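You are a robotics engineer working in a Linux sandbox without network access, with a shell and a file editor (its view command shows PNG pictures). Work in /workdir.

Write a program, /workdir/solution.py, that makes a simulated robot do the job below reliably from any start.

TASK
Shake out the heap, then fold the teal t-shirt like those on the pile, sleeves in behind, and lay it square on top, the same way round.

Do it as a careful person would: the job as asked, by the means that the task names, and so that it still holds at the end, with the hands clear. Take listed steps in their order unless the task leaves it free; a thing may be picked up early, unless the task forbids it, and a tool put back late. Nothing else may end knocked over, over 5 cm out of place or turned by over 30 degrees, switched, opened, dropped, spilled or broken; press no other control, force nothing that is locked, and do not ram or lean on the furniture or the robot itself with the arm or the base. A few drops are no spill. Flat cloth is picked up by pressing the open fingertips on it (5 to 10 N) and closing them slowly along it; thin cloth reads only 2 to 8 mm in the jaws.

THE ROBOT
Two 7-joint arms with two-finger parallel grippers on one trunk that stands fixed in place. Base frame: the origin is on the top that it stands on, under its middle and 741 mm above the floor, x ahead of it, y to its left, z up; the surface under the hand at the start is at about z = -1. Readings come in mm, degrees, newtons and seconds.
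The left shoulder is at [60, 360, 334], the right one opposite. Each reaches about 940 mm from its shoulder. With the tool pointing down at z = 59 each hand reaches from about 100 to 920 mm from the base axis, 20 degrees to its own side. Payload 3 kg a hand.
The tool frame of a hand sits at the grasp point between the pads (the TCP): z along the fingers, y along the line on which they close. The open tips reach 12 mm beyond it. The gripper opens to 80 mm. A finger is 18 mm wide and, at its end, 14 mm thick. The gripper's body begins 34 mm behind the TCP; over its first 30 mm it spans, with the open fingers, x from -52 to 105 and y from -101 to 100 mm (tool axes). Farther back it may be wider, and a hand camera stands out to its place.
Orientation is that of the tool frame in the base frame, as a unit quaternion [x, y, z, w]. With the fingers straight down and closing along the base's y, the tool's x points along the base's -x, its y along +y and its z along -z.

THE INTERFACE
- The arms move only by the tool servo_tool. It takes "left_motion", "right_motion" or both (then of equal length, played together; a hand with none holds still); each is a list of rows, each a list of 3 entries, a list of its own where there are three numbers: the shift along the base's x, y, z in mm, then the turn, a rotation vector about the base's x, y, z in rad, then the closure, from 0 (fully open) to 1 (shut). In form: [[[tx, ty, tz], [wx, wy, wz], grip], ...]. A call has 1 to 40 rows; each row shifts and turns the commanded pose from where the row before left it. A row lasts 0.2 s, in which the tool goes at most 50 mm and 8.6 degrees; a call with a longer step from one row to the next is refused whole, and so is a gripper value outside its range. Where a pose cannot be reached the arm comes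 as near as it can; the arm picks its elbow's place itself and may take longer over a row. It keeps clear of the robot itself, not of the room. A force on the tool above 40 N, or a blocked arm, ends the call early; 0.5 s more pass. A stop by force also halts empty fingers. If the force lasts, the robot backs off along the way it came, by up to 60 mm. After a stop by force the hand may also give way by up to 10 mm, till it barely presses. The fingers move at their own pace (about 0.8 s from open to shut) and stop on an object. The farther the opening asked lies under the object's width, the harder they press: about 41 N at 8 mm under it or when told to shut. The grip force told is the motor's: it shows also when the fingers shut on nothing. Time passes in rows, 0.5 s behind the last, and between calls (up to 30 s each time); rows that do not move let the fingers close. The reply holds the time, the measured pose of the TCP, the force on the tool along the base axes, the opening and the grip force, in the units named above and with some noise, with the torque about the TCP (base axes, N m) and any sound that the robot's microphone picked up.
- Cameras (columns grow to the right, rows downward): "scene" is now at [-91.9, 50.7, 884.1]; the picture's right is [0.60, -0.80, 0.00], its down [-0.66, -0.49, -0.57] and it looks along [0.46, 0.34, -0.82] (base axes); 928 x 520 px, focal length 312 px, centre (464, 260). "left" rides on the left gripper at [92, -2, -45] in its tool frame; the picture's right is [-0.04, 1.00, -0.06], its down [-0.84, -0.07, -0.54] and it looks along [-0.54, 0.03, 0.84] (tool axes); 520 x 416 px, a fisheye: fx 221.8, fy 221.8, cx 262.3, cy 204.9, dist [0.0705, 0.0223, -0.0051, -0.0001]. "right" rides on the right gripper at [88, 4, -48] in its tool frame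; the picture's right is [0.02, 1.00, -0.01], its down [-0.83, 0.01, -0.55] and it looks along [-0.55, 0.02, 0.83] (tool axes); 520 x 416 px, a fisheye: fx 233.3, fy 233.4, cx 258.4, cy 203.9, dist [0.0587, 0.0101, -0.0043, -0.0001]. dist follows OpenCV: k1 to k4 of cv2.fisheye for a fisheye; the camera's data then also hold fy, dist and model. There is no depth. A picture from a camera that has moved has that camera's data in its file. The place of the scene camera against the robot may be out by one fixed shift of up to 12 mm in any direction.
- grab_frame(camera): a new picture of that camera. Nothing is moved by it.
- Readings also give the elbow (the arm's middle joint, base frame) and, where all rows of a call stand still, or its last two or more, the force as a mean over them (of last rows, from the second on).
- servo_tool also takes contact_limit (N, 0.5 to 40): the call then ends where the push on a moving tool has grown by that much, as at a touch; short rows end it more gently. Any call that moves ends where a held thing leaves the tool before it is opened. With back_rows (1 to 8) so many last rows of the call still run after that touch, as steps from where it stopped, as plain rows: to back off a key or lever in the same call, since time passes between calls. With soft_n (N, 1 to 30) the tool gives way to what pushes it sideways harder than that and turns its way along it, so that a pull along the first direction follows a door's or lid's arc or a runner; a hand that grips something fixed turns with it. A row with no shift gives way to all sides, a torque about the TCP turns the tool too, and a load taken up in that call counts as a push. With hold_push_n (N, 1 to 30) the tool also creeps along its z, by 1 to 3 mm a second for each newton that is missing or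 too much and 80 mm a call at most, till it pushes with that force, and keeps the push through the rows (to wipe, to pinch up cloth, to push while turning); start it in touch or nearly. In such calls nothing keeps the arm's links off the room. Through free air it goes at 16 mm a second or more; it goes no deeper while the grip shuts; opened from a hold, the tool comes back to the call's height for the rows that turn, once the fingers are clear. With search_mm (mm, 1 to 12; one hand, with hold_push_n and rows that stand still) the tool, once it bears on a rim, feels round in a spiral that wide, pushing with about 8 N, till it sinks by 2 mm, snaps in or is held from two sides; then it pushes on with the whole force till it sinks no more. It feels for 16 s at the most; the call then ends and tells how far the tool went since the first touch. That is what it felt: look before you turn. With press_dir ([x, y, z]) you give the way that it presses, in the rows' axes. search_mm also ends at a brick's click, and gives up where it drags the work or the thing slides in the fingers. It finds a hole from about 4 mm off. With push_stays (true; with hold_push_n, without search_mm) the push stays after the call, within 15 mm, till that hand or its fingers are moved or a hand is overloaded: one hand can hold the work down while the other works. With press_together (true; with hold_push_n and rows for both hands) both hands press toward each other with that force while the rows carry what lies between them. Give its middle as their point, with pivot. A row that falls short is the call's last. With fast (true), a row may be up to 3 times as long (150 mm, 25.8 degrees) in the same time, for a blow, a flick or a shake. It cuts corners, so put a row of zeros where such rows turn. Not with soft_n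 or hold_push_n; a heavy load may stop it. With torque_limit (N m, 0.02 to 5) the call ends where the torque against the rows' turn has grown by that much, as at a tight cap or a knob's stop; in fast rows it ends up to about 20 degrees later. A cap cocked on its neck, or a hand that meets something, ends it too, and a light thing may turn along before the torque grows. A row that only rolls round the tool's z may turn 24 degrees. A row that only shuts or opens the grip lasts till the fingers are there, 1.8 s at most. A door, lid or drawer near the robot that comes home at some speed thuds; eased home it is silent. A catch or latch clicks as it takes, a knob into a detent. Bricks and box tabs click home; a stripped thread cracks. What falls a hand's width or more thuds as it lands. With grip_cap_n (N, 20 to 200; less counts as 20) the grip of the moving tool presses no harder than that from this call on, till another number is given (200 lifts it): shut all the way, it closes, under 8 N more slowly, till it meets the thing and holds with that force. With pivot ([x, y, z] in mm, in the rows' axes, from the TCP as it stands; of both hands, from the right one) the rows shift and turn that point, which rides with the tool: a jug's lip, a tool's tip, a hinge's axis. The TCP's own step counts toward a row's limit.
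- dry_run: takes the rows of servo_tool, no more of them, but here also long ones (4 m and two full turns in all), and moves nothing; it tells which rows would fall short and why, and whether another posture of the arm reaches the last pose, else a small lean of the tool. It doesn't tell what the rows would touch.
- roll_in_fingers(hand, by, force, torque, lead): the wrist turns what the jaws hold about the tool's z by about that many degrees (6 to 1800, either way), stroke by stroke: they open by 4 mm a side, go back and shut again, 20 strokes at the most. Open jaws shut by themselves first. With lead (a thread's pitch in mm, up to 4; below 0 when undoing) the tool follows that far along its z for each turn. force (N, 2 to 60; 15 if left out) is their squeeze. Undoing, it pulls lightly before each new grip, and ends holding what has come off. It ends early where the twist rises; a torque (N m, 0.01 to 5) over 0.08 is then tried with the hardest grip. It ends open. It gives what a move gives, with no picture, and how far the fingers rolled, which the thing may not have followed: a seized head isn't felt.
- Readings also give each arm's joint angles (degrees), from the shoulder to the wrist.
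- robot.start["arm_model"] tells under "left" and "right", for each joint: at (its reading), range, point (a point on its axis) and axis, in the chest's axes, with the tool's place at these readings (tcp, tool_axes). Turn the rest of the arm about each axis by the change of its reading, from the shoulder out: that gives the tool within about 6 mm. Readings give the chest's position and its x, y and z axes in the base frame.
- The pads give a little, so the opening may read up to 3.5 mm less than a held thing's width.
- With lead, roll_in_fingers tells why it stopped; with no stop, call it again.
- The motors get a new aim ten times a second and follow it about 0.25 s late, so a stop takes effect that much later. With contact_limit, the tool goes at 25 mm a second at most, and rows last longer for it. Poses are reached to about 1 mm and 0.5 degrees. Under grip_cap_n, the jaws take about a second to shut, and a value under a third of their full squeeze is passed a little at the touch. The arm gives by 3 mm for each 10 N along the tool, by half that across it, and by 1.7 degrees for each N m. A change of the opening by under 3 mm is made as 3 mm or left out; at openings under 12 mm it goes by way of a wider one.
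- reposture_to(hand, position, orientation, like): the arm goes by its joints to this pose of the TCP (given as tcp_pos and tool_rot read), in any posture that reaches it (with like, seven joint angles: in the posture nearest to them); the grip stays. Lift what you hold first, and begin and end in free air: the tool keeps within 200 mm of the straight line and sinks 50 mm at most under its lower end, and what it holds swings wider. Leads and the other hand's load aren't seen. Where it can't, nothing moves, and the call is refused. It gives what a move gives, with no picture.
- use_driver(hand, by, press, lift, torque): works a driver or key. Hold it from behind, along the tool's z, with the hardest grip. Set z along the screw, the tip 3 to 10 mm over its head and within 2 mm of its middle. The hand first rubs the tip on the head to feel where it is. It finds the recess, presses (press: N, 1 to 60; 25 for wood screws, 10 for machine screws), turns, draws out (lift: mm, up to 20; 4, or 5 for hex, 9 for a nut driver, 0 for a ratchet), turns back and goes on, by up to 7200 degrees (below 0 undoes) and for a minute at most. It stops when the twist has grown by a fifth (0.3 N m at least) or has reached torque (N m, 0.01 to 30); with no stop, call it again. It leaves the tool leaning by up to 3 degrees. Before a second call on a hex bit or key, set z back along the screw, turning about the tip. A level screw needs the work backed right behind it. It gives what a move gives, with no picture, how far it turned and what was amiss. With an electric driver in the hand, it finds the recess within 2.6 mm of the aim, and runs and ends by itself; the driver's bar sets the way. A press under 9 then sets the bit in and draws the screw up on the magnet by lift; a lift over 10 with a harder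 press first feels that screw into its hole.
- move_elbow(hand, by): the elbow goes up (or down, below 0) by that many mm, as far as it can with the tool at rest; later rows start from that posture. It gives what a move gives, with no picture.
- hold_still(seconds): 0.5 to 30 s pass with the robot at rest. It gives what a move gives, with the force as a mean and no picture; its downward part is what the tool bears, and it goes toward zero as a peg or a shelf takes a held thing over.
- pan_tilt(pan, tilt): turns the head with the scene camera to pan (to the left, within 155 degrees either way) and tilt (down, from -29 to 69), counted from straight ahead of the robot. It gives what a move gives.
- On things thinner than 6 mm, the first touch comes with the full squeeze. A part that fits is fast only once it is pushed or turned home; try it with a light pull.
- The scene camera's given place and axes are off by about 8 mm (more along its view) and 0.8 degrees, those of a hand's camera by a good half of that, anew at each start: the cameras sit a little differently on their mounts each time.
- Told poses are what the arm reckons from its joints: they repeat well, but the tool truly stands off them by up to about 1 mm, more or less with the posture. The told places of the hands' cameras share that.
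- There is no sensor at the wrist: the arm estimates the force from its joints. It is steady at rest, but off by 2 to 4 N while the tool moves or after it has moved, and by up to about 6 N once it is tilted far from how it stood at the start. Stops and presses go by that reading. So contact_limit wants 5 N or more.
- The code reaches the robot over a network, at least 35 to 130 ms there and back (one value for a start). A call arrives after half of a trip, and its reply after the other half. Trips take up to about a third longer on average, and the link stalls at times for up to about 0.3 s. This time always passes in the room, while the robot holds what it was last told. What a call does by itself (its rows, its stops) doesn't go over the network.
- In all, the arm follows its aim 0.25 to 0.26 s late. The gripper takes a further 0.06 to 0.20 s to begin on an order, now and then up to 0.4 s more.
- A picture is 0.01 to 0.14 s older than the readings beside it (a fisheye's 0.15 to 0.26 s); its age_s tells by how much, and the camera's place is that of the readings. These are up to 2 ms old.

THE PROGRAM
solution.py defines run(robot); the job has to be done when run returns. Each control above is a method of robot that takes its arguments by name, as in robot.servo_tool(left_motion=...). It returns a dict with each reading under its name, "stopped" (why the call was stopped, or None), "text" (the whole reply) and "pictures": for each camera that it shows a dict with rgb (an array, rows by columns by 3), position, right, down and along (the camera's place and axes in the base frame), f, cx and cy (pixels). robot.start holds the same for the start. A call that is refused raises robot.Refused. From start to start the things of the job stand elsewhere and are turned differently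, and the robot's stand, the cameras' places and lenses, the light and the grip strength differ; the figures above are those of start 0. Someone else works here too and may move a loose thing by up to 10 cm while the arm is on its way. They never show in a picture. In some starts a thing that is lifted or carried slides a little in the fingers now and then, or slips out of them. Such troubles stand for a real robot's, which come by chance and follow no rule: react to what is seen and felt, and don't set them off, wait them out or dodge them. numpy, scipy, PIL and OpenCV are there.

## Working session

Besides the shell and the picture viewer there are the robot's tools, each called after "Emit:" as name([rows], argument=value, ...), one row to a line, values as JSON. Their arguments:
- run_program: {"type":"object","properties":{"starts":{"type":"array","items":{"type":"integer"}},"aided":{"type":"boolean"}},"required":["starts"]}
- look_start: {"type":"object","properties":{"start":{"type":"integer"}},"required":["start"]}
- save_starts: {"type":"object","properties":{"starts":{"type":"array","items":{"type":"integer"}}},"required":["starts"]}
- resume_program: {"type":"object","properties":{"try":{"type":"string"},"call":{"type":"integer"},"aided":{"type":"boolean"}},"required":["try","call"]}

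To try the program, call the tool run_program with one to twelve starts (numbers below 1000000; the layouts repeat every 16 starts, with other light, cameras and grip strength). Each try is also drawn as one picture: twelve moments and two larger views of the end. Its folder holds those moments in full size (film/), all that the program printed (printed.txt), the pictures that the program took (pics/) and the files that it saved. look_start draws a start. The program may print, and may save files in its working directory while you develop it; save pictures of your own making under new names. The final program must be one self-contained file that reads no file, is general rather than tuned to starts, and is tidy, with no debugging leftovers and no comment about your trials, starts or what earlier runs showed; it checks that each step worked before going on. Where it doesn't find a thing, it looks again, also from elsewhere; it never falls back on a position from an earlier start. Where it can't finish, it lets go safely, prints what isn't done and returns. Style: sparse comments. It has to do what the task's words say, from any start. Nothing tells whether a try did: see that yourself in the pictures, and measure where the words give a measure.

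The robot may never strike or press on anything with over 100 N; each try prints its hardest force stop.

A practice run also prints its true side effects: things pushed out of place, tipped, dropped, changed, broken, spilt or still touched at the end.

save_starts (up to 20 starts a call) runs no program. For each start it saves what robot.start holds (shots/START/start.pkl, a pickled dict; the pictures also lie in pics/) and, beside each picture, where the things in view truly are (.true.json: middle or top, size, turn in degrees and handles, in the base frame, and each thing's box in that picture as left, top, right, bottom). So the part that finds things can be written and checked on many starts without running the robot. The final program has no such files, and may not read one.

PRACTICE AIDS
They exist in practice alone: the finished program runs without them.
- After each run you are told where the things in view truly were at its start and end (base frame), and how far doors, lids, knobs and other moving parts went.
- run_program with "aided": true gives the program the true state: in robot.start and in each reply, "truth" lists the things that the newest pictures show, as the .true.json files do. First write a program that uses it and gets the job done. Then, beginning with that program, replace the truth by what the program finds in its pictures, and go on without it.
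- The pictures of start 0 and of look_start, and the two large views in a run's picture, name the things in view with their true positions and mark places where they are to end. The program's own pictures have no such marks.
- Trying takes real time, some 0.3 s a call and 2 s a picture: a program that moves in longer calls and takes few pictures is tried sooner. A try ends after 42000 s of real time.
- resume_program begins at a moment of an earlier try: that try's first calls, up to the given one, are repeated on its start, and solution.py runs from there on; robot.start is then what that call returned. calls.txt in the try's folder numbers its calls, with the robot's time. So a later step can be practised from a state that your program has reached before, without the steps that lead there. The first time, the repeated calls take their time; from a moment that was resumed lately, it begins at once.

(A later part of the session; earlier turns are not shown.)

```bash
cd /workdir && cat src/b_arms.py
```

```text
# ---------------------------------------------------------------- moving

# Outermost points of gripper, camera and wrist, in the tool frame.
HULL = np.array([(x, y, z) for x in (-30, 30) for y in (-102, 102) for z in (-34, -95)]
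                + [(105, y, -55) for y in (-25, 25)] + [(-52, 0, -40), (0, -40, 12), (0, 40, 12)]
                + [(*(48 * unit(a)), -270) for a in range(0, 360, 45)], float)


def tilt(degrees, toward):
    """The turn that swings downward fingers toward a heading."""
    return Rot.from_rotvec(np.r_[unit(toward - 90), 0] * np.radians(degrees))


def tool(yaw, pitch=0.0):
    """Fingers down with the camera behind the heading yaw; pitch lifts the camera."""
    return tilt(pitch, yaw + 180) * Rot.from_euler("z", yaw, degrees=True) * Rot.from_quat([0, 1, 0, 0])


def bearing(hand, xy):
    return heading(np.asarray(xy[:2]) - SHOULDER[hand])


def stretch(hand, pose):
    """How far the wrist is from the shoulder."""
    x, y, z = pose[1].inv().apply(np.r_[SHOULDER[hand], 334] - pose[0])
    return np.hypot(np.hypot(x, y) - 88, z + 210)


def least_lean(hand, xy, z):
    """How far the fingers must point back at their own base for the elbow to reach."""
    leans = np.arange(-45.0, 75.0)
    c, s = unit(leans)
    out = length(xy - SHOULDER[hand]) + 210 * s - 88 * c
    tight = leans[np.hypot(np.maximum(out, 0), z + 210 * c + 88 * s - 334) < 240]
    return tight.max() + 1 if len(tight) else -45.0


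class Arms:
    """Moves the hands through poses (position, rotation, finger gap or None)."""

    def __init__(self, robot):
        self.robot, self.state = robot, robot.start
        self.asked = {h: robot.start[h + "_finger_gap"] for h in HANDS}

    def place(self, hand):
        return np.array(self.state[hand + "_tcp_pos"], float)

    def turn(self, hand):
        return Rot.from_quat(self.state[hand + "_tool_rot"])

    def gap(self, hand):
        return self.state[hand + "_finger_gap"]

    def holds(self, hand):
        return self.asked[hand] == 0 and 1.4 < self.gap(hand) < 35

    def shifted(self, hand, by=(0, 0, 0), gap=None):
        return self.place(hand) + by, self.turn(hand), gap

    def picture(self, camera):
        reply = self.robot.grab_frame(camera=camera)
        dbg.truth(reply)  # DBG
        return reply["pictures"][camera]

    def in_rows(self, ways, step):
        """One pose a row for each hand, in step with each other."""
        last = {h: (self.place(h), self.turn(h), self.asked[h]) for h in ways}
        rows = []
        for poses in zip(*ways.values()):
            legs = {h: (p - last[h][0], (r * last[h][1].inv()).as_rotvec(), last[h][2] if g is None else g)
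                    for h, (p, r, g) in zip(ways, poses)}
            n = max(int(max(length(d) / step, length(w) / 0.14)) + 1 for d, w, _ in legs.values())
            for _ in range(n):
                last = {h: (last[h][0] + d / n, Rot.from_rotvec(w / n) * last[h][1], g)
                        for h, (d, w, g) in legs.items()}
                rows.append(last)
        return rows

    def go(self, ways, step=45.0, **options):
        """Returns whether a touch ended the move; raises where it was cut short otherwise."""
        carrying = [h for h, way in ways.items() if self.holds(h) and not any(g for _, _, g in way)]
        rows = self.in_rows(ways, step)
        while rows:
            batch, motion = rows[:40], {}
            for h in ways:
                poses = [self.shifted(h)] + [row[h] for row in batch]
                motion[h + "_motion"] = [
                    [(b[0] - a[0]).tolist(), (b[1] * a[1].inv()).as_rotvec().tolist(),
                     float(np.clip(1 - b[2] / 80, 0, 1))] for a, b in zip(poses, poses[1:])]
            self.state = self.robot.servo_tool(**motion, **options)
            stopped = self.state["stopped"]
            number = re.search(r"row (\d+)", stopped or "")
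            done = int(np.clip(int(number[1]), 1, len(batch))) if number else len(batch)
            self.asked.update({h: batch[done - 1][h][2] for h in ways})
            dbg.moved(self, ways, stopped)  # DBG
            if not all(self.holds(h) for h in carrying):
                raise Setback("the cloth slipped out of the fingers")
            if stopped and "left the tool" not in stopped:
                if "contact_limit" in options and "blocked" not in stopped:
                    return True
                raise Setback(stopped)
            if not stopped and any(length(self.place(h) - batch[-1][h][0]) > 14 for h in ways):
                note(self.state["text"][:300])  # DBG
                raise Setback("an arm fell short of its pose")
            rest = rows[done:] or (rows[-1:] if stopped else [])
            rows = self.in_rows({h: [row[h] for row in rest] for h in ways}, step + 1)
        return False

    def straighten(self, hand):
        """Brings a drifted elbow back over the line from the shoulder to the hand."""
        joints = self.state[hand + "_joint angles"]
        if abs(joints[2]) < 20 and abs(joints[4]) < 50:
            return
        sign = -1 if hand == "left" else 1
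        out = bearing(hand, self.place(hand))
        yaw = heading(-self.turn(hand).apply([1, 0, 0]))
        like = [sign * out, 0, 0, joints[3], 0, 55, sign * wrap(out - yaw)]
        try:
            self.state = self.robot.reposture_to(hand=hand, position=self.place(hand).tolist(), like=like,
                                                 orientation=self.turn(hand).as_quat().tolist())
        except self.robot.Refused:
            pass
        note("straighten", hand, joints, self.state[hand + "_joint angles"])  # DBG
```

```bash
cd /workdir && cat src/c_job.py
```

```text
# ---------------------------------------------------------------- the job

LEDGE = 122.0  # bare table between the mat and the wall
SHIRT_LENGTH = 405.0  # hem to collar
JAWS = 44.0  # opening for a pinch


class Job:
    def __init__(self, robot):
        self.robot, self.arms = robot, Arms(robot)
        self.table = 0.0
        self.wall = None
        self.tried = []

    # ---- poses and looks

    def pose(self, hand, xy, height, yaw, pitch=0.0, gap=None):
        xy, out = np.asarray(xy, float), bearing(hand, xy)
        extra = least_lean(hand, xy, height) - pitch * np.cos(np.radians(yaw - out))
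        return np.r_[xy, self.table + height], tilt(max(extra, 0), out + 180) * tool(yaw, pitch), gap

    def room(self, pose):
        """How far the hand stays from the wall."""
        if self.wall is None:
            return np.inf
        return -self.wall.local((pose[0] + pose[1].apply(HULL))[:, :2])[:, 0].max()

    def route(self, hand, goal):
        """Poses to a goal in the air, curving round the arm's own base."""
        start = self.arms.shifted(hand)
        a, b = (bearing(hand, p[0]) for p in (start, goal))
        spin = lambda angle: Rot.from_euler("z", angle, degrees=True)
        base = np.r_[SHOULDER[hand], 0]
        (p, r), (q, s) = ((spin(-t).apply(e[0] - base), spin(-t) * e[1]) for t, e in ((a, start), (b, goal)))
        mid = -45 if hand == "left" else 45  # middle of the wrist's range
        u, v = (mid + wrap(heading(e.apply([0, 1, 0])) - 90 - mid) for e in (r, s))
        r, s = spin(-u) * r, spin(-v) * s
        way = []
        for k in np.linspace(0, 1, 7)[1:]:
            swing = spin(a + k * (b - a))
            lean = Rot.from_rotvec(k * (s * r.inv()).as_rotvec()) * r
            way.append((base + swing.apply(p + k * (q - p)), swing * spin(u + k * (v - u)) * lean, goal[2]))
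        return way

    def travel(self, **goals):
        goals = {h: g for h, g in goals.items()
                 if length(g[0] - self.arms.place(h)) > 5 or (g[1] * self.arms.turn(h).inv()).magnitude() > 0.05}
        if goals:
            self.arms.go({h: self.route(h, g) for h, g in goals.items()})

    def rest(self, hand):
        out = 12 if hand == "left" else 8
        return self.pose(hand, SHOULDER[hand] + 300 * unit(out), 330, out)

    def park(self, *hands):
        self.travel(**{h: self.rest(h) for h in hands})
        for hand in hands:
            self.arms.straighten(hand)

    def look(self, hand, xy, height, yaw=0.0, pitch=22.0):
        """A picture with that hand's camera over a place."""
        turn = tool(yaw, pitch)
        tcp = np.r_[xy, height] - turn.apply([90, 0, -46])
        pose = self.pose(hand, tcp[:2], tcp[2], yaw, pitch, 80)
        if self.room(pose) < 25:
            pose[0][:2] -= (25 - self.room(pose)) * self.wall.axes[0]
        self.travel(**{hand: pose})
        self.arms.straighten(hand)
        return self.arms.picture(hand)

    def overview(self, height=4.0):
        self.park("left")
        return Plan(self.look("right", np.array([350.0, 50.0]), 430), self.table + height, (400, 100), 560)

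    def shirt_in(self, plan, near, within):
        for mask in plan.cloths:
            if length(plan.xy[mask].mean(0) - near) < within:
                return mask
        raise Setback("the shirt is not where it was")

    def survey(self):
        """Finds the mat's height, the wall behind it and a free place to work."""
        self.robot.pan_tilt(pan=6, tilt=52)
        self.park("left")
        pic = self.look("right", np.array([350.0, 50.0]), 430)
        plan = Plan(pic, self.table, (400, 100), 560)
        clear = ndimage.distance_transform_edt(closed(plan.mat, 20)) * RES
        spot = plan.xy.reshape(-1, 2)[np.argmax(np.minimum(clear, 150) - 0.1 * length(plan.xy - (380, 0)))]
        self.feel_table(spot)
        plan = Plan(pic, self.table, (400, 100), 560)
        mats = blobs(closed(opened(plan.mat | plan.teal, 10), 20), 100000)
        if not mats:
            raise Setback("the mat was not found")
        rim = plan.outline(mats[0])
        angle, offset = straight_edge(rim[(rim[:, 0] > 380) & (np.abs(rim[:, 1] - 80) < 330)], 0, 25)
        self.wall = Frame((offset + LEDGE) * unit(angle), angle)
        inside = (plan.xy[..., 0] > 260) & (plan.xy @ unit(angle) < offset - 20) & (plan.xy[..., 1] < 0)
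        things = plan.xy[opened(inside & ~mats[0], 25)]
        self.work = Frame((500, np.clip(things[:, 1].max(initial=-400) + 240, 35, 130)), 0.4 * angle)
        note("survey", self.table, "wall", angle, offset, "work", self.work.origin)  # DBG
        dbg.show("survey", plan, [self.wall.world(-LEDGE, y) for y in range(-300, 400, 50)] + [self.work.origin])  # DBG

    def feel_table(self, xy):
        yaw = bearing("right", xy)
        self.arms.go({"right": [self.pose("right", xy, h, yaw, gap=JAWS) for h in (150, 31)]})
        if not self.arms.go({"right": [self.pose("right", xy, -14, yaw)]}, step=1.2, contact_limit=7):
            raise Setback("the table was not felt")
        self.table = self.arms.place("right")[2] - 12
        self.arms.go({"right": [self.pose("right", xy, 160, yaw)]})

    def over_pile(self, shift=0.0):
        yaw = bearing("left", self.pile.origin)
        return self.look("left", self.pile.origin + shift * unit(yaw - 90), 330, yaw, 28)

    def measure_pile(self):
        for out in (90, 65, 120, 40):
            xy = SHOULDER["left"] + 270 * unit(out)
            found = find_pile(Plan(self.look("left", xy, 400, out, 28), self.table + 25, xy, 400))
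            if found:
                self.pile = found[0]
                pics = [self.over_pile(), self.over_pile(110)]
                a, b = np.mgrid[-80:30:3, -55:55:3].reshape(2, -1)
                self.pile_top = level_of(pics, self.pile.world(a, b), self.table + np.arange(10, 120.0)) - self.table
                if self.locate_pile(pics[0]):
                    return
        raise Setback("the pile was not found")

    def locate_pile(self, pic):
        plan = Plan(pic, self.table + self.pile_top - 12, self.pile.origin, 260)
        found = find_pile(plan)
        if found:
            self.pile, self.long, self.wide = found
            self.side = np.sign(self.pile.local(SHOULDER["left"])[1])
            self.art = self.pile.local(find_print(Plan(pic, self.table + self.pile_top, self.pile.origin, 200), 60))
            note("pile", self.art, self.pile.origin, self.pile.angle, self.long, self.wide, self.pile_top)  # DBG
        dbg.show("pile", plan)  # DBG
        return found is not None

    def find_shirt(self):
        """The shirt's outline, seen from straight above."""
        def others(plan):
            middles = [plan.xy[mask].mean(0) for mask in plan.cloths]
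            return [m for m in middles if length(m - self.pile.origin) > 130 and self.wall.local(m)[0] < 0]

        plan = self.overview()
        middles = others(plan)
        if not middles or length(middles[0] - (350, 50)) > 110:
            self.park("right")
            for xy in middles[:1] + [SHOULDER["left"] + 330 * unit(a) for a in (0, -50, 45)]:
                for _ in range(3):
                    pic = self.look("left", xy, 330, np.clip(bearing("left", xy), -30, 60), 16)
                    plan = Plan(pic, self.table + 4, xy, 420)
                    middles = others(plan)
                    if not middles or length(middles[0] - xy) < 45:
                        break
                    xy = middles[0]
                if middles:
                    break
            else:
                raise Setback("the shirt was not found")
        dbg.show("shirt", plan)  # DBG
        return plan.outline(self.shirt_in(plan, middles[0], 1))

    # ---- taking hold

    def grip_pose(self, hand, xy, wanted, layers=1):
        """The pose nearest to a wanted yaw in which both fingertips just bear on the cloth."""
        out, need = bearing(hand, xy), least_lean(hand, xy, 15)
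        options = []
        for yaw in wanted + np.arange(-180, 180, 5):
            off = abs(wrap(yaw - out))
            least = need / max(np.cos(np.radians(off)), 0.05)
            for pitch in (max(least, 0), -22):
                c, s = unit(abs(pitch))
                pose = (np.r_[xy, self.table + 12 * c + 9 * s + 1 + 2 * layers], tool(yaw, pitch), JAWS)
                if off <= 100 and least <= pitch <= 40 and self.room(pose) > 10 and stretch(hand, pose) < 712:
                    options.append((abs(wrap(yaw - wanted)) + 0.5 * abs(pitch) + 3 * max(pitch - 22, 0), pose))
        if not options:
            raise Setback("the cloth lies where no hand can take it")
        return min(options, key=lambda option: option[0])[1]

    def pinch(self, grips, above=70.0):
        """grips: hand -> (pose, heading into the cloth or None). The inner finger stays put."""
        self.travel(**{h: self.hover(h, pose, above) for h, (pose, _) in grips.items()})
        for depth in (0.0, 2.0, 3.5):
            ways = {}
            for hand, ((p, turn, gap), inward) in grips.items():
                axis = np.r_[turn.apply([0, 1, 0])[:2], 0]
                slide = axis * (0 if inward is None else np.round(axis[:2] @ unit(inward))) * (gap / 2 - 2)
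                low = p - (0, 0, depth)
                ways[hand] = [(low + (0, 0, z), turn, gap) for z in (30, 12, 6, 2, 0)]
                ways[hand] += [(low + k * slide + (0, 0, 0.6 * k), turn, gap * (1 - k))
                               for k in (*np.linspace(0, 1, 7)[1:], 1)]
            self.arms.go(ways)
            grips = {h: g for h, g in grips.items() if not self.arms.holds(h)}
            if not grips:
                return
        raise Setback("the fingers closed on nothing")

    def hover(self, hand, pose, above):
        p, turn, gap = pose
        out = bearing(hand, p)
        have = np.degrees(np.arcsin(-turn.apply([0, 0, 1])[:2] @ unit(out)))
        extra = max(least_lean(hand, p[:2], p[2] + above) - have, 0)
        return p + (0, 0, above), tilt(extra, out + 180) * turn, gap

    def rise(self, *hands, by=100.0):
        self.arms.go({h: [self.hover(h, self.arms.shifted(h), by)] for h in hands})

    def let_go(self):
        """Lowers whatever is held, opens the hands and lifts them clear."""
        for hand in HANDS:
            try:
                if self.arms.holds(hand) and self.arms.place(hand)[2] > 130:
                    held = [h for h in HANDS if self.arms.holds(h)]
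                    self.arms.go({h: [self.hover(h, self.arms.shifted(h), 90 - self.arms.place(h)[2])] for h in held})
            except (Setback, self.robot.Refused):
                pass
            try:
                self.arms.go({hand: [self.arms.shifted(hand, gap=60)]})
                if self.arms.place(hand)[2] < 190:
                    self.rise(hand, by=200 - self.arms.place(hand)[2])
            except (Setback, self.robot.Refused):
                pass

    # ---- spreading out

    def abreast(self, frame, half, *stops, yaw=0.0, gap=None):
        """Ways for both hands side by side; stops are (along, height, pitch)."""
        return {h: [self.pose(h, frame.world(a, s * half), z, frame.angle - s * yaw, pitch, gap)
                    for a, z, pitch in stops] for h, s in zip(HANDS, (1, -1))}

    def span(self):
        return length((self.arms.place("left") - self.arms.place("right"))[:2]) / 2

    def farthest(self, frame, half, pitch):
        poses = self.abreast(frame, half, (0, 60, pitch))
        return min(self.room(way[0]) for way in poses.values()) - 14

    def nearest(self, frame, half, radius):
        along = np.arange(-350.0, 0)
        clear = [length(frame.world(along, s * half + 0 * along) - SHOULDER[h]) > radius for h, s in zip(HANDS, (1, -1))]
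        return along[np.argmax(clear[0] & clear[1])]

    def hang(self, height, least, spread):
        """Lifts the cloth between the hands over the work place, draws it taut and shakes it."""
        arms = self.arms
        self.rise(*HANDS, by=170)
        arms.go(self.abreast(self.work, max(self.span(), least), (-110, height, 0)))
        for hand in HANDS:
            arms.straighten(hand)
        if spread:
            arms.go(self.abreast(self.work, 270, (-110, height, 0)), step=5, contact_limit=5)
        half = self.span() - (5 if spread else 0)
        beats = [(-110, height + z, 0) for z in (0, 70, 70, 0, 0, 70, 70, 0, 0)]
        arms.go(self.abreast(self.work, half - 2, *beats), step=140, fast=True)
        return half

    def pick_corners(self, outline):
        """Two sharp corners far apart, and not the pair that was laid down last."""
        tips = corners(outline)
        pairs = []
        for a in tips:
            for b in tips:
                apart = a[0] - b[0]
                reach = [length(c[0] - SHOULDER[h]) for h, c in zip(HANDS, (a, b))]
                if length(apart) > 150 and abs(heading(apart) - 90) < 90 and 140 < min(reach) <= max(reach) < 850:
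                    again = all(any(length(c[0] - p) < 60 for p in self.tried) for c in (a, b))
                    pairs.append((length(apart) + 2 * (a[2] + b[2]) - 300 * again, a, b))
        if not pairs:
            raise Setback("the shirt shows no corners to take")
        return dict(zip(HANDS, max(pairs, key=lambda pair: pair[0])[1:]))

    def shake_out(self, outline):
        """Takes the shirt by two corners, shakes it and draws it out on the mat."""
        arms = self.arms
        tips = self.pick_corners(outline)
        spots = {h: c[0] + 24 * unit(c[1]) for h, c in tips.items()}
        across = heading(spots["left"] - spots["right"])
        note("corners", spots["left"], spots["right"])  # DBG
        away = SHOULDER["left"] + 310 * unit(max(bearing("left", spots["left"]), 12))
        self.travel(left=self.pose("left", away, 320, bearing("left", away)))
        self.pinch({"right": (self.grip_pose("right", spots["right"], across - 45), tips["right"][1])}, above=150)
        reach = spots["right"] - SHOULDER["right"]
        back = spots["right"] - 25 * unit(across) - reach * max(1 - 790 / length(reach), 0)
        arms.go({"right": [self.pose("right", back, 60, across, -25)]}, step=20)
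        self.pinch({"left": (self.grip_pose("left", spots["left"], across - 135), None)}, above=150)
        half = self.hang(430, 140, True)
        far = Frame(self.work.origin, self.wall.angle)
        start = min(self.farthest(far, half, -10), 100)
        end = max(self.nearest(self.work, half, 185), -290)
        there = self.abreast(far, half, (start - 30, 400, -10), (start, 330, -10), (start, 310, -10))
        back = self.abreast(self.work, half, (start - 200, 110, 0), (end + 40, 80, 0), (end, 30, 0))
        arms.go({h: there[h] + back[h] for h in HANDS}, step=40)
        self.tried = [arms.place(h)[:2] for h in HANDS]
        arms.go({h: [arms.shifted(h, gap=46)] for h in HANDS})
        self.rise(*HANDS)

    # ---- folding

    def print_shows(self, frame, along, height):
        """Whether the side of the hanging shirt that faces the robot is its front."""
        pic = self.arms.picture("scene")
        across, down = np.mgrid[-60:60:5, 190:330:5].reshape(2, -1)
        u, v = project(pic, np.c_[frame.world(along + 0 * across, across), self.table + height - down])
        pink = ndimage.map_coordinates(tints(pic["rgb"])[2], [v, u], order=0)
        note("pink", float(pink.mean() * 100))  # DBG
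        return pink.mean() > 0.06

    def draw(self, half, stops, aside=0.0):
        """Moves the held hem through stops (along, height), the fingers leaning out near the wall."""
        frame = Frame(self.work.world(0, aside), self.work.angle)
        stops = [(a, z, -20 * np.clip((a + 60) / 80, 0, 1)) for a, z in stops]
        self.arms.go(self.abreast(frame, half, *stops), step=35)

    def lay_out(self, half, start, height, way):
        """Lays the hanging shirt flat, raises the hem again and looks at the rest."""
        near, far = self.nearest(self.work, half, 195), self.farthest(self.work, half, -20)
        last = np.clip(start + way * (height + 30), near, far)
        short = max(height + 10 - abs(last - start), 0)
        self.draw(half, [(start + 80 * way, height - 10), (last - 45 * way, 85 + short), (last, 24 + 1.2 * short)])
        self.arms.picture("scene")  # DBG
        fold = max(last - 135 + short / 2, -50) if way > 0 else -190
        self.draw(half, [(np.clip(fold + 95 * way, near, far), 190)])
        self.arms.go(self.abreast(self.work, half, (fold + 30 * way, 205, 0), yaw=85), step=35)
        frame = Frame(self.work.world(fold, 0), self.work.angle + 90 + 90 * way)
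        necks, sleeves = [], []
        for hand, side in zip(HANDS, (-way, way)):
            plan = Plan(self.arms.picture(hand), self.table + 4, frame.world(150, 0), 330)
            dbg.show("collar", plan)  # DBG
            if not plan.cloths:
                raise Setback("the shirt was not seen")
            local = frame.local(plan.outline(plan.cloths[0]))
            along, across = frame.local(plan.xy[plan.pink]).T
            face_up = np.sum((along > 0) & (np.abs(across) < 80)) * RES ** 2 > 1000
            neck, flat = find_neck(local)
            necks.append(neck if flat and not face_up else None)
            sleeves.append(np.max(side * local[local[:, 0] > 40, 1], initial=0))
        note("collar", fold, necks, np.array(sleeves))  # DBG
        necks = [n for n in necks if n is not None]
        if not necks:
            return fold, None, sleeves
        along, across = np.mean(necks, 0)
        return fold, fold - way * along, sleeves + across * np.array([way, -way])

    def fold_hem(self, hem, outline):
        """Spreads the shirt face down by its hem and brings the hem up to the collar."""
        arms, work = self.arms, self.work
        left, right = sorted(hem, key=lambda c: -c[0][1])
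        body = Frame((left[0] + right[0]) / 2, heading(hem[1][0] - hem[0][0]) + 90)
        across = heading(left[0] - right[0])
        self.pinch({h: (self.grip_pose(h, c[0] + 11 * body.axes[0] - 18 * s * unit(across), across - 90 - 90 * s), c[1])
                    for h, c, s in zip(HANDS, (left, right), (1, -1))})
        here, aside = work.local(body.origin)
        half, way, collar = max(self.span(), 134), 1, None
        if abs(wrap(body.angle - work.angle - 180)) < 30 and abs(aside) < 90:
            depth = min(body.local(outline)[np.abs(body.local(outline)[:, 1]) < 80, 0].max() - 35, 280)
            foot = max(here + 8 - 0.85 * depth, self.nearest(work, half, 195))
            height = dbg.var("semi", 300)
            self.draw(half, [(here - 22, 40)], aside)
            self.draw(half, [(foot - 20, depth), (foot - 15, height)], dbg.var("aside", 0))
            fold, collar, sleeves = self.lay_out(half, foot - 20, height, 1)
            for _ in range(2):
                if collar is not None and sleeves[0] > 195 and sleeves[1] > 215:
                    break
                height = 335 if collar is None else 290
                start = max(fold - 110, -250)
                side = 0 if collar is None else (1 if sleeves[1] <= 215 else -1)
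                self.draw(half, [(start, height)], -30 * side)
                self.draw(half, [(start + 15, height)], 90 * side)
                fold, collar, sleeves = self.lay_out(half, start, height, 1)
        if collar is None:
            half = self.hang(450, 125, False)
            way = -1 if self.print_shows(work, -110, 450) else 1
            first = self.nearest(work, half, 195) if way > 0 else min(self.farthest(work, half, -20), 100)
            self.draw(half, [(first, 450), (first, 410), (first + 40 * way, 370), (first + 80 * way, 320)])
            fold, collar, sleeves = self.lay_out(half, first + 80 * way, 320, way)
            if collar is None:
                raise Setback("the collar did not lie flat")
        end = collar + way * (2 * self.long - SHIRT_LENGTH + 37)
        stops = [(end + way * min(a, way * (fold - end) + 30), z, 0)
                 for a, z in ((165, 170), (130, 155), (95, 135), (60, 105), (30, 70), (0, 28))]
        arms.go(self.abreast(work, half, *stops, yaw=85))
        arms.go({h: [arms.shifted(h, gap=36)] for h in HANDS})
        stops = [(end - way * a, z, 0) for a, z in ((20, 28), (40, 32), (40, 110))]
        arms.go(self.abreast(work, half, *stops, yaw=85))
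        return work.angle + 90 + 90 * way

    def halved(self, angle):
        """The frame of the halved shirt, from the middle of its fold to its collar, and its cuffs."""
        plan = self.overview(8)
        dbg.show("halved", plan)  # DBG
        outline = plan.outline(self.shirt_in(plan, self.work.world(-140, 0), 200))
        back = outline[(outline - outline.mean(0)) @ unit(angle) < 0]
        facing, offset = straight_edge(back, angle + 180, 20)
        frame = Frame(offset * unit(facing), facing - 180)
        along, across = frame.local(outline).T
        band = across[(along > 12) & (along < 35)]
        frame = Frame(frame.world(0, (band.min() + band.max()) / 2), frame.angle)
        neck, _ = find_neck(frame.local(outline))
        if abs(neck[0] - self.long) > 32 or np.ptp(band) < 290:
            note("halved", neck, np.ptp(band))  # DBG
            raise Setback("the shirt did not lie flat")
        frame = Frame(frame.world(0, 0.67 * neck[1]), frame.angle)
        local = frame.local(outline)
        cuffs = {s: local[np.argmax(local @ (0.3, s))] for s in (1, -1)}
        note("halved", frame.origin, frame.angle, "neck", neck, self.long, "body", np.ptp(band), cuffs[1], cuffs[-1])  # DBG
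        return frame, cuffs

    def fold_side(self, frame, cuff, beyond, height):
        """Lays one side over by its cuff, which is let go that far beyond the middle."""
        arms, side = self.arms, np.sign(cuff[1])
        inward = frame.angle - 90 * side
        hand = "left" if unit(inward)[1] < 0 else "right"
        square, skew = wrap(frame.angle, 180), 15 * side
        along = cuff[0] - 23
        self.park("right" if hand == "left" else "left")
        self.pinch({hand: (self.grip_pose(hand, frame.world(along, cuff[1] - 28 * side), square + skew), inward)})
        start = frame.local(arms.place(hand)[:2])
        end = np.array([along - 5, -side * beyond])
        arms.go({hand: [self.pose(hand, frame.world(*(start + k * (end - start))),
                                  16 + k * (height - 16) + 85 * np.sin(np.pi * k), square + skew * (1 - 1.8 * k))
                        for k in np.linspace(0.1, 1, 10)]})
        arms.go({hand: [arms.shifted(hand, gap=32)]})
        sweep = np.r_[35 * unit(inward), 4]
        arms.go({hand: [arms.shifted(hand, by) for by in (sweep / 2, sweep, sweep + (0, 0, 90))]})

    def one_side_in(self, frame):
        """How far the first side's fold lies from the middle, and where the other cuff is."""
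        plan = self.overview(10)
        dbg.show("side", plan)  # DBG
        local = frame.local(plan.outline(self.shirt_in(plan, self.work.world(-140, 0), 200)))
        along, out = local[:, 0], self.side * local[:, 1]
        crease = np.median(out[(out > 0) & (along > 60) & (along < 160)])
        note("crease", crease)  # DBG
        if not 40 < crease < 110:
            raise Setback("the first side did not fold over")
        return crease, local[np.argmax(0.3 * along - out)]

    def packet(self, angle):
        plan = self.overview(12)
        dbg.show("packet", plan)  # DBG
        outline = plan.outline(self.shirt_in(plan, self.work.world(-140, 0), 200))
        frame, long, wide = box_of(outline, angle)
        note("packet", frame.origin, frame.angle, long, wide)  # DBG
        if abs(long - self.long) > 35 or not 120 < wide < 200:
            raise Setback("the sides did not fold square")
        return frame, long, wide

    # ---- stacking

    def on_pile(self, along, out, height, lean, gap=None):
        """A pose over the pile; out counts away from the arm, which the fingers lean toward."""
        xy = self.pile.world(along, -self.side * out)
        turn = tilt(lean, self.pile.angle + 90 * self.side) * tool(self.pile.angle)
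        return np.r_[xy, self.table + self.pile_top + height], turn, gap

    def stack(self, frame, wide):
        """Takes the packet by one side, through the cuff, and turns it over onto the pile."""
        arms, side = self.arms, self.side
        jaws, along = dbg.var("jaws", 70), dbg.var("along", 0)
        across = side * (wide / 2 + 4 - jaws / 2)
        turn = tilt(8, frame.angle - 90 * side) * tool(frame.angle)
        at = lambda inward, z, gap=None: (np.r_[frame.world(along, across - side * inward), self.table + z], turn, gap)
        self.travel(left=self.hover("left", at(0, 20, jaws), 110))
        arms.go({"left": [at(0, z) for z in (60, 38, 32, 26, 22, 20)]
                 + [at(0, 20 + 3 * k, jaws * (1 - k)) for k in (*np.linspace(0, 1, 9)[1:], 1)]})
        if not arms.holds("left"):
            raise Setback("the fingers missed the folded shirt")
        arms.go({"left": [self.hover("left", at(*p), 0) for p in ((2, 50), (14, 85), (36, 120), (61, 145), (70, 280))]})
        arms.picture("scene")  # DBG
        self.travel(left=self.hover("left", self.on_pile(along, 90, 260, 0), 0))
        shift = dbg.var("shift", 0)
        stops = [(0, 230, 35), (-30, 210, 45), (-60, 190, 55), (-85, 170, 60)]
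        arms.go({"left": [self.on_pile(along, s + shift, z, lean) for s, z, lean in stops]})
        arms.state = self.robot.hold_still(seconds=0.8)
        arms.picture("left")  # DBG
        stops = [(-85, 145, 60), (-85, 128, 60), (-72, 120, 60), (-50, 115, 60), (-25, 105, 58),
                 (0, 88, 54), (15, 70, 50), (25, 55, 46), (30, 44, 42)]
        arms.go({"left": [self.on_pile(along, s + shift, z, lean) for s, z, lean in stops]})
        arms.go({"left": [arms.shifted("left", gap=48)]})
        stops = [(50, 48, 40), (80, 55, 40), (100, 110, 30)]
        arms.go({"left": [self.on_pile(along, s + shift, z, lean) for s, z, lean in stops]})

    def tidy(self):
        plan = Plan(self.over_pile(), self.table + self.pile_top + 20, self.pile.origin, 200)
        dbg.pile("laid", self, plan)  # DBG
        off = self.side * (self.pile.local(find_print(plan, 60)) - self.art)[1]
        pull = np.clip(off - 14, 5, 75)
        note("print", off, "pull", pull)  # DBG
        along, s = dbg.var("pull_at", -15), 30
        lean = max(12, least_lean("left", self.pile.world(along, -self.side * s), 70) - 3)
        at = lambda s, z, gap=None: self.on_pile(along, s, z, lean, gap)
        self.travel(left=self.hover("left", at(s, 28, JAWS), 70))
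        self.arms.go({"left": [at(s, z) for z in (55, 40, 28)]
                      + [at(s, 28 + k, JAWS * (1 - k)) for k in (*np.linspace(0, 1, 6)[1:], 1)]})
        self.arms.go({"left": [at(s + k * pull, z) for k, z in ((0.1, 42), (0.35, 50), (0.65, 48), (0.9, 40), (1, 34))]})
        self.arms.go({"left": [self.arms.shifted("left", gap=40)]})
        self.arms.go({"left": [at(s + pull + d, z) for d, z in ((20, 36), (40, 40), (40, 90))]})
        plan = Plan(self.over_pile(), self.table + self.pile_top + 20, self.pile.origin, 200)
        dbg.pile("pulled", self, plan)  # DBG
        note("print", self.pile.local(find_print(plan, 60)) - self.art)  # DBG
        yaw = self.pile.angle - 90 * self.side
        def pat(a, out, z):
            xy = self.pile.world(a, -self.side * out)
            return np.r_[xy, self.table + self.pile_top + z], tool(yaw, max(least_lean("left", xy, self.pile_top + z), 0) + 3), 80
        self.travel(left=pat(0, 50, 110))
        low = dbg.var("pat", 22)
        self.arms.go({"left": [pat(a, out, z) for a, out in ((-40, 55), (40, 55), (40, 0), (-40, 0)) for z in (62, 40, 30, low, low, 62)]})
        plan = Plan(self.over_pile(), self.table + self.pile_top + 20, self.pile.origin, 200)
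        dbg.pile("patted", self, plan)  # DBG

    def attempt(self):
        for _ in range(3):
            outline = self.find_shirt()
            hem = find_hem(outline)
            if hem:
                break
            self.shake_out(outline)
        else:
            raise Setback("the hem did not come free")
        frame, cuffs = self.halved(self.fold_hem(hem, outline))
        if dbg.var("stop", "") == "halved": return  # DBG
        self.fold_side(frame, cuffs[self.side], abs(cuffs[self.side][1]) - 38 - 2 * dbg.var("near", 66), 32)
        crease, cuff = self.one_side_in(frame)
        self.fold_side(frame, cuff, crease - dbg.var("inside", 42), 36)
        frame, _, wide = self.packet(frame.angle)
        self.park("right")
        if not self.locate_pile(self.over_pile()):
            self.measure_pile()
        dbg.FRAME[:] = self.pile.origin, self.pile.angle  # DBG
        self.stack(frame, wide)
        self.tidy()


def run(robot):
    job = Job(robot)
    try:
        job.survey()
        job.measure_pile()
        job.attempt()
    except (Setback, robot.Refused) as trouble:
        note("SETBACK", trouble, __import__("traceback").format_exc())  # DBG
        job.let_go()
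        print("Not done:", trouble)
```

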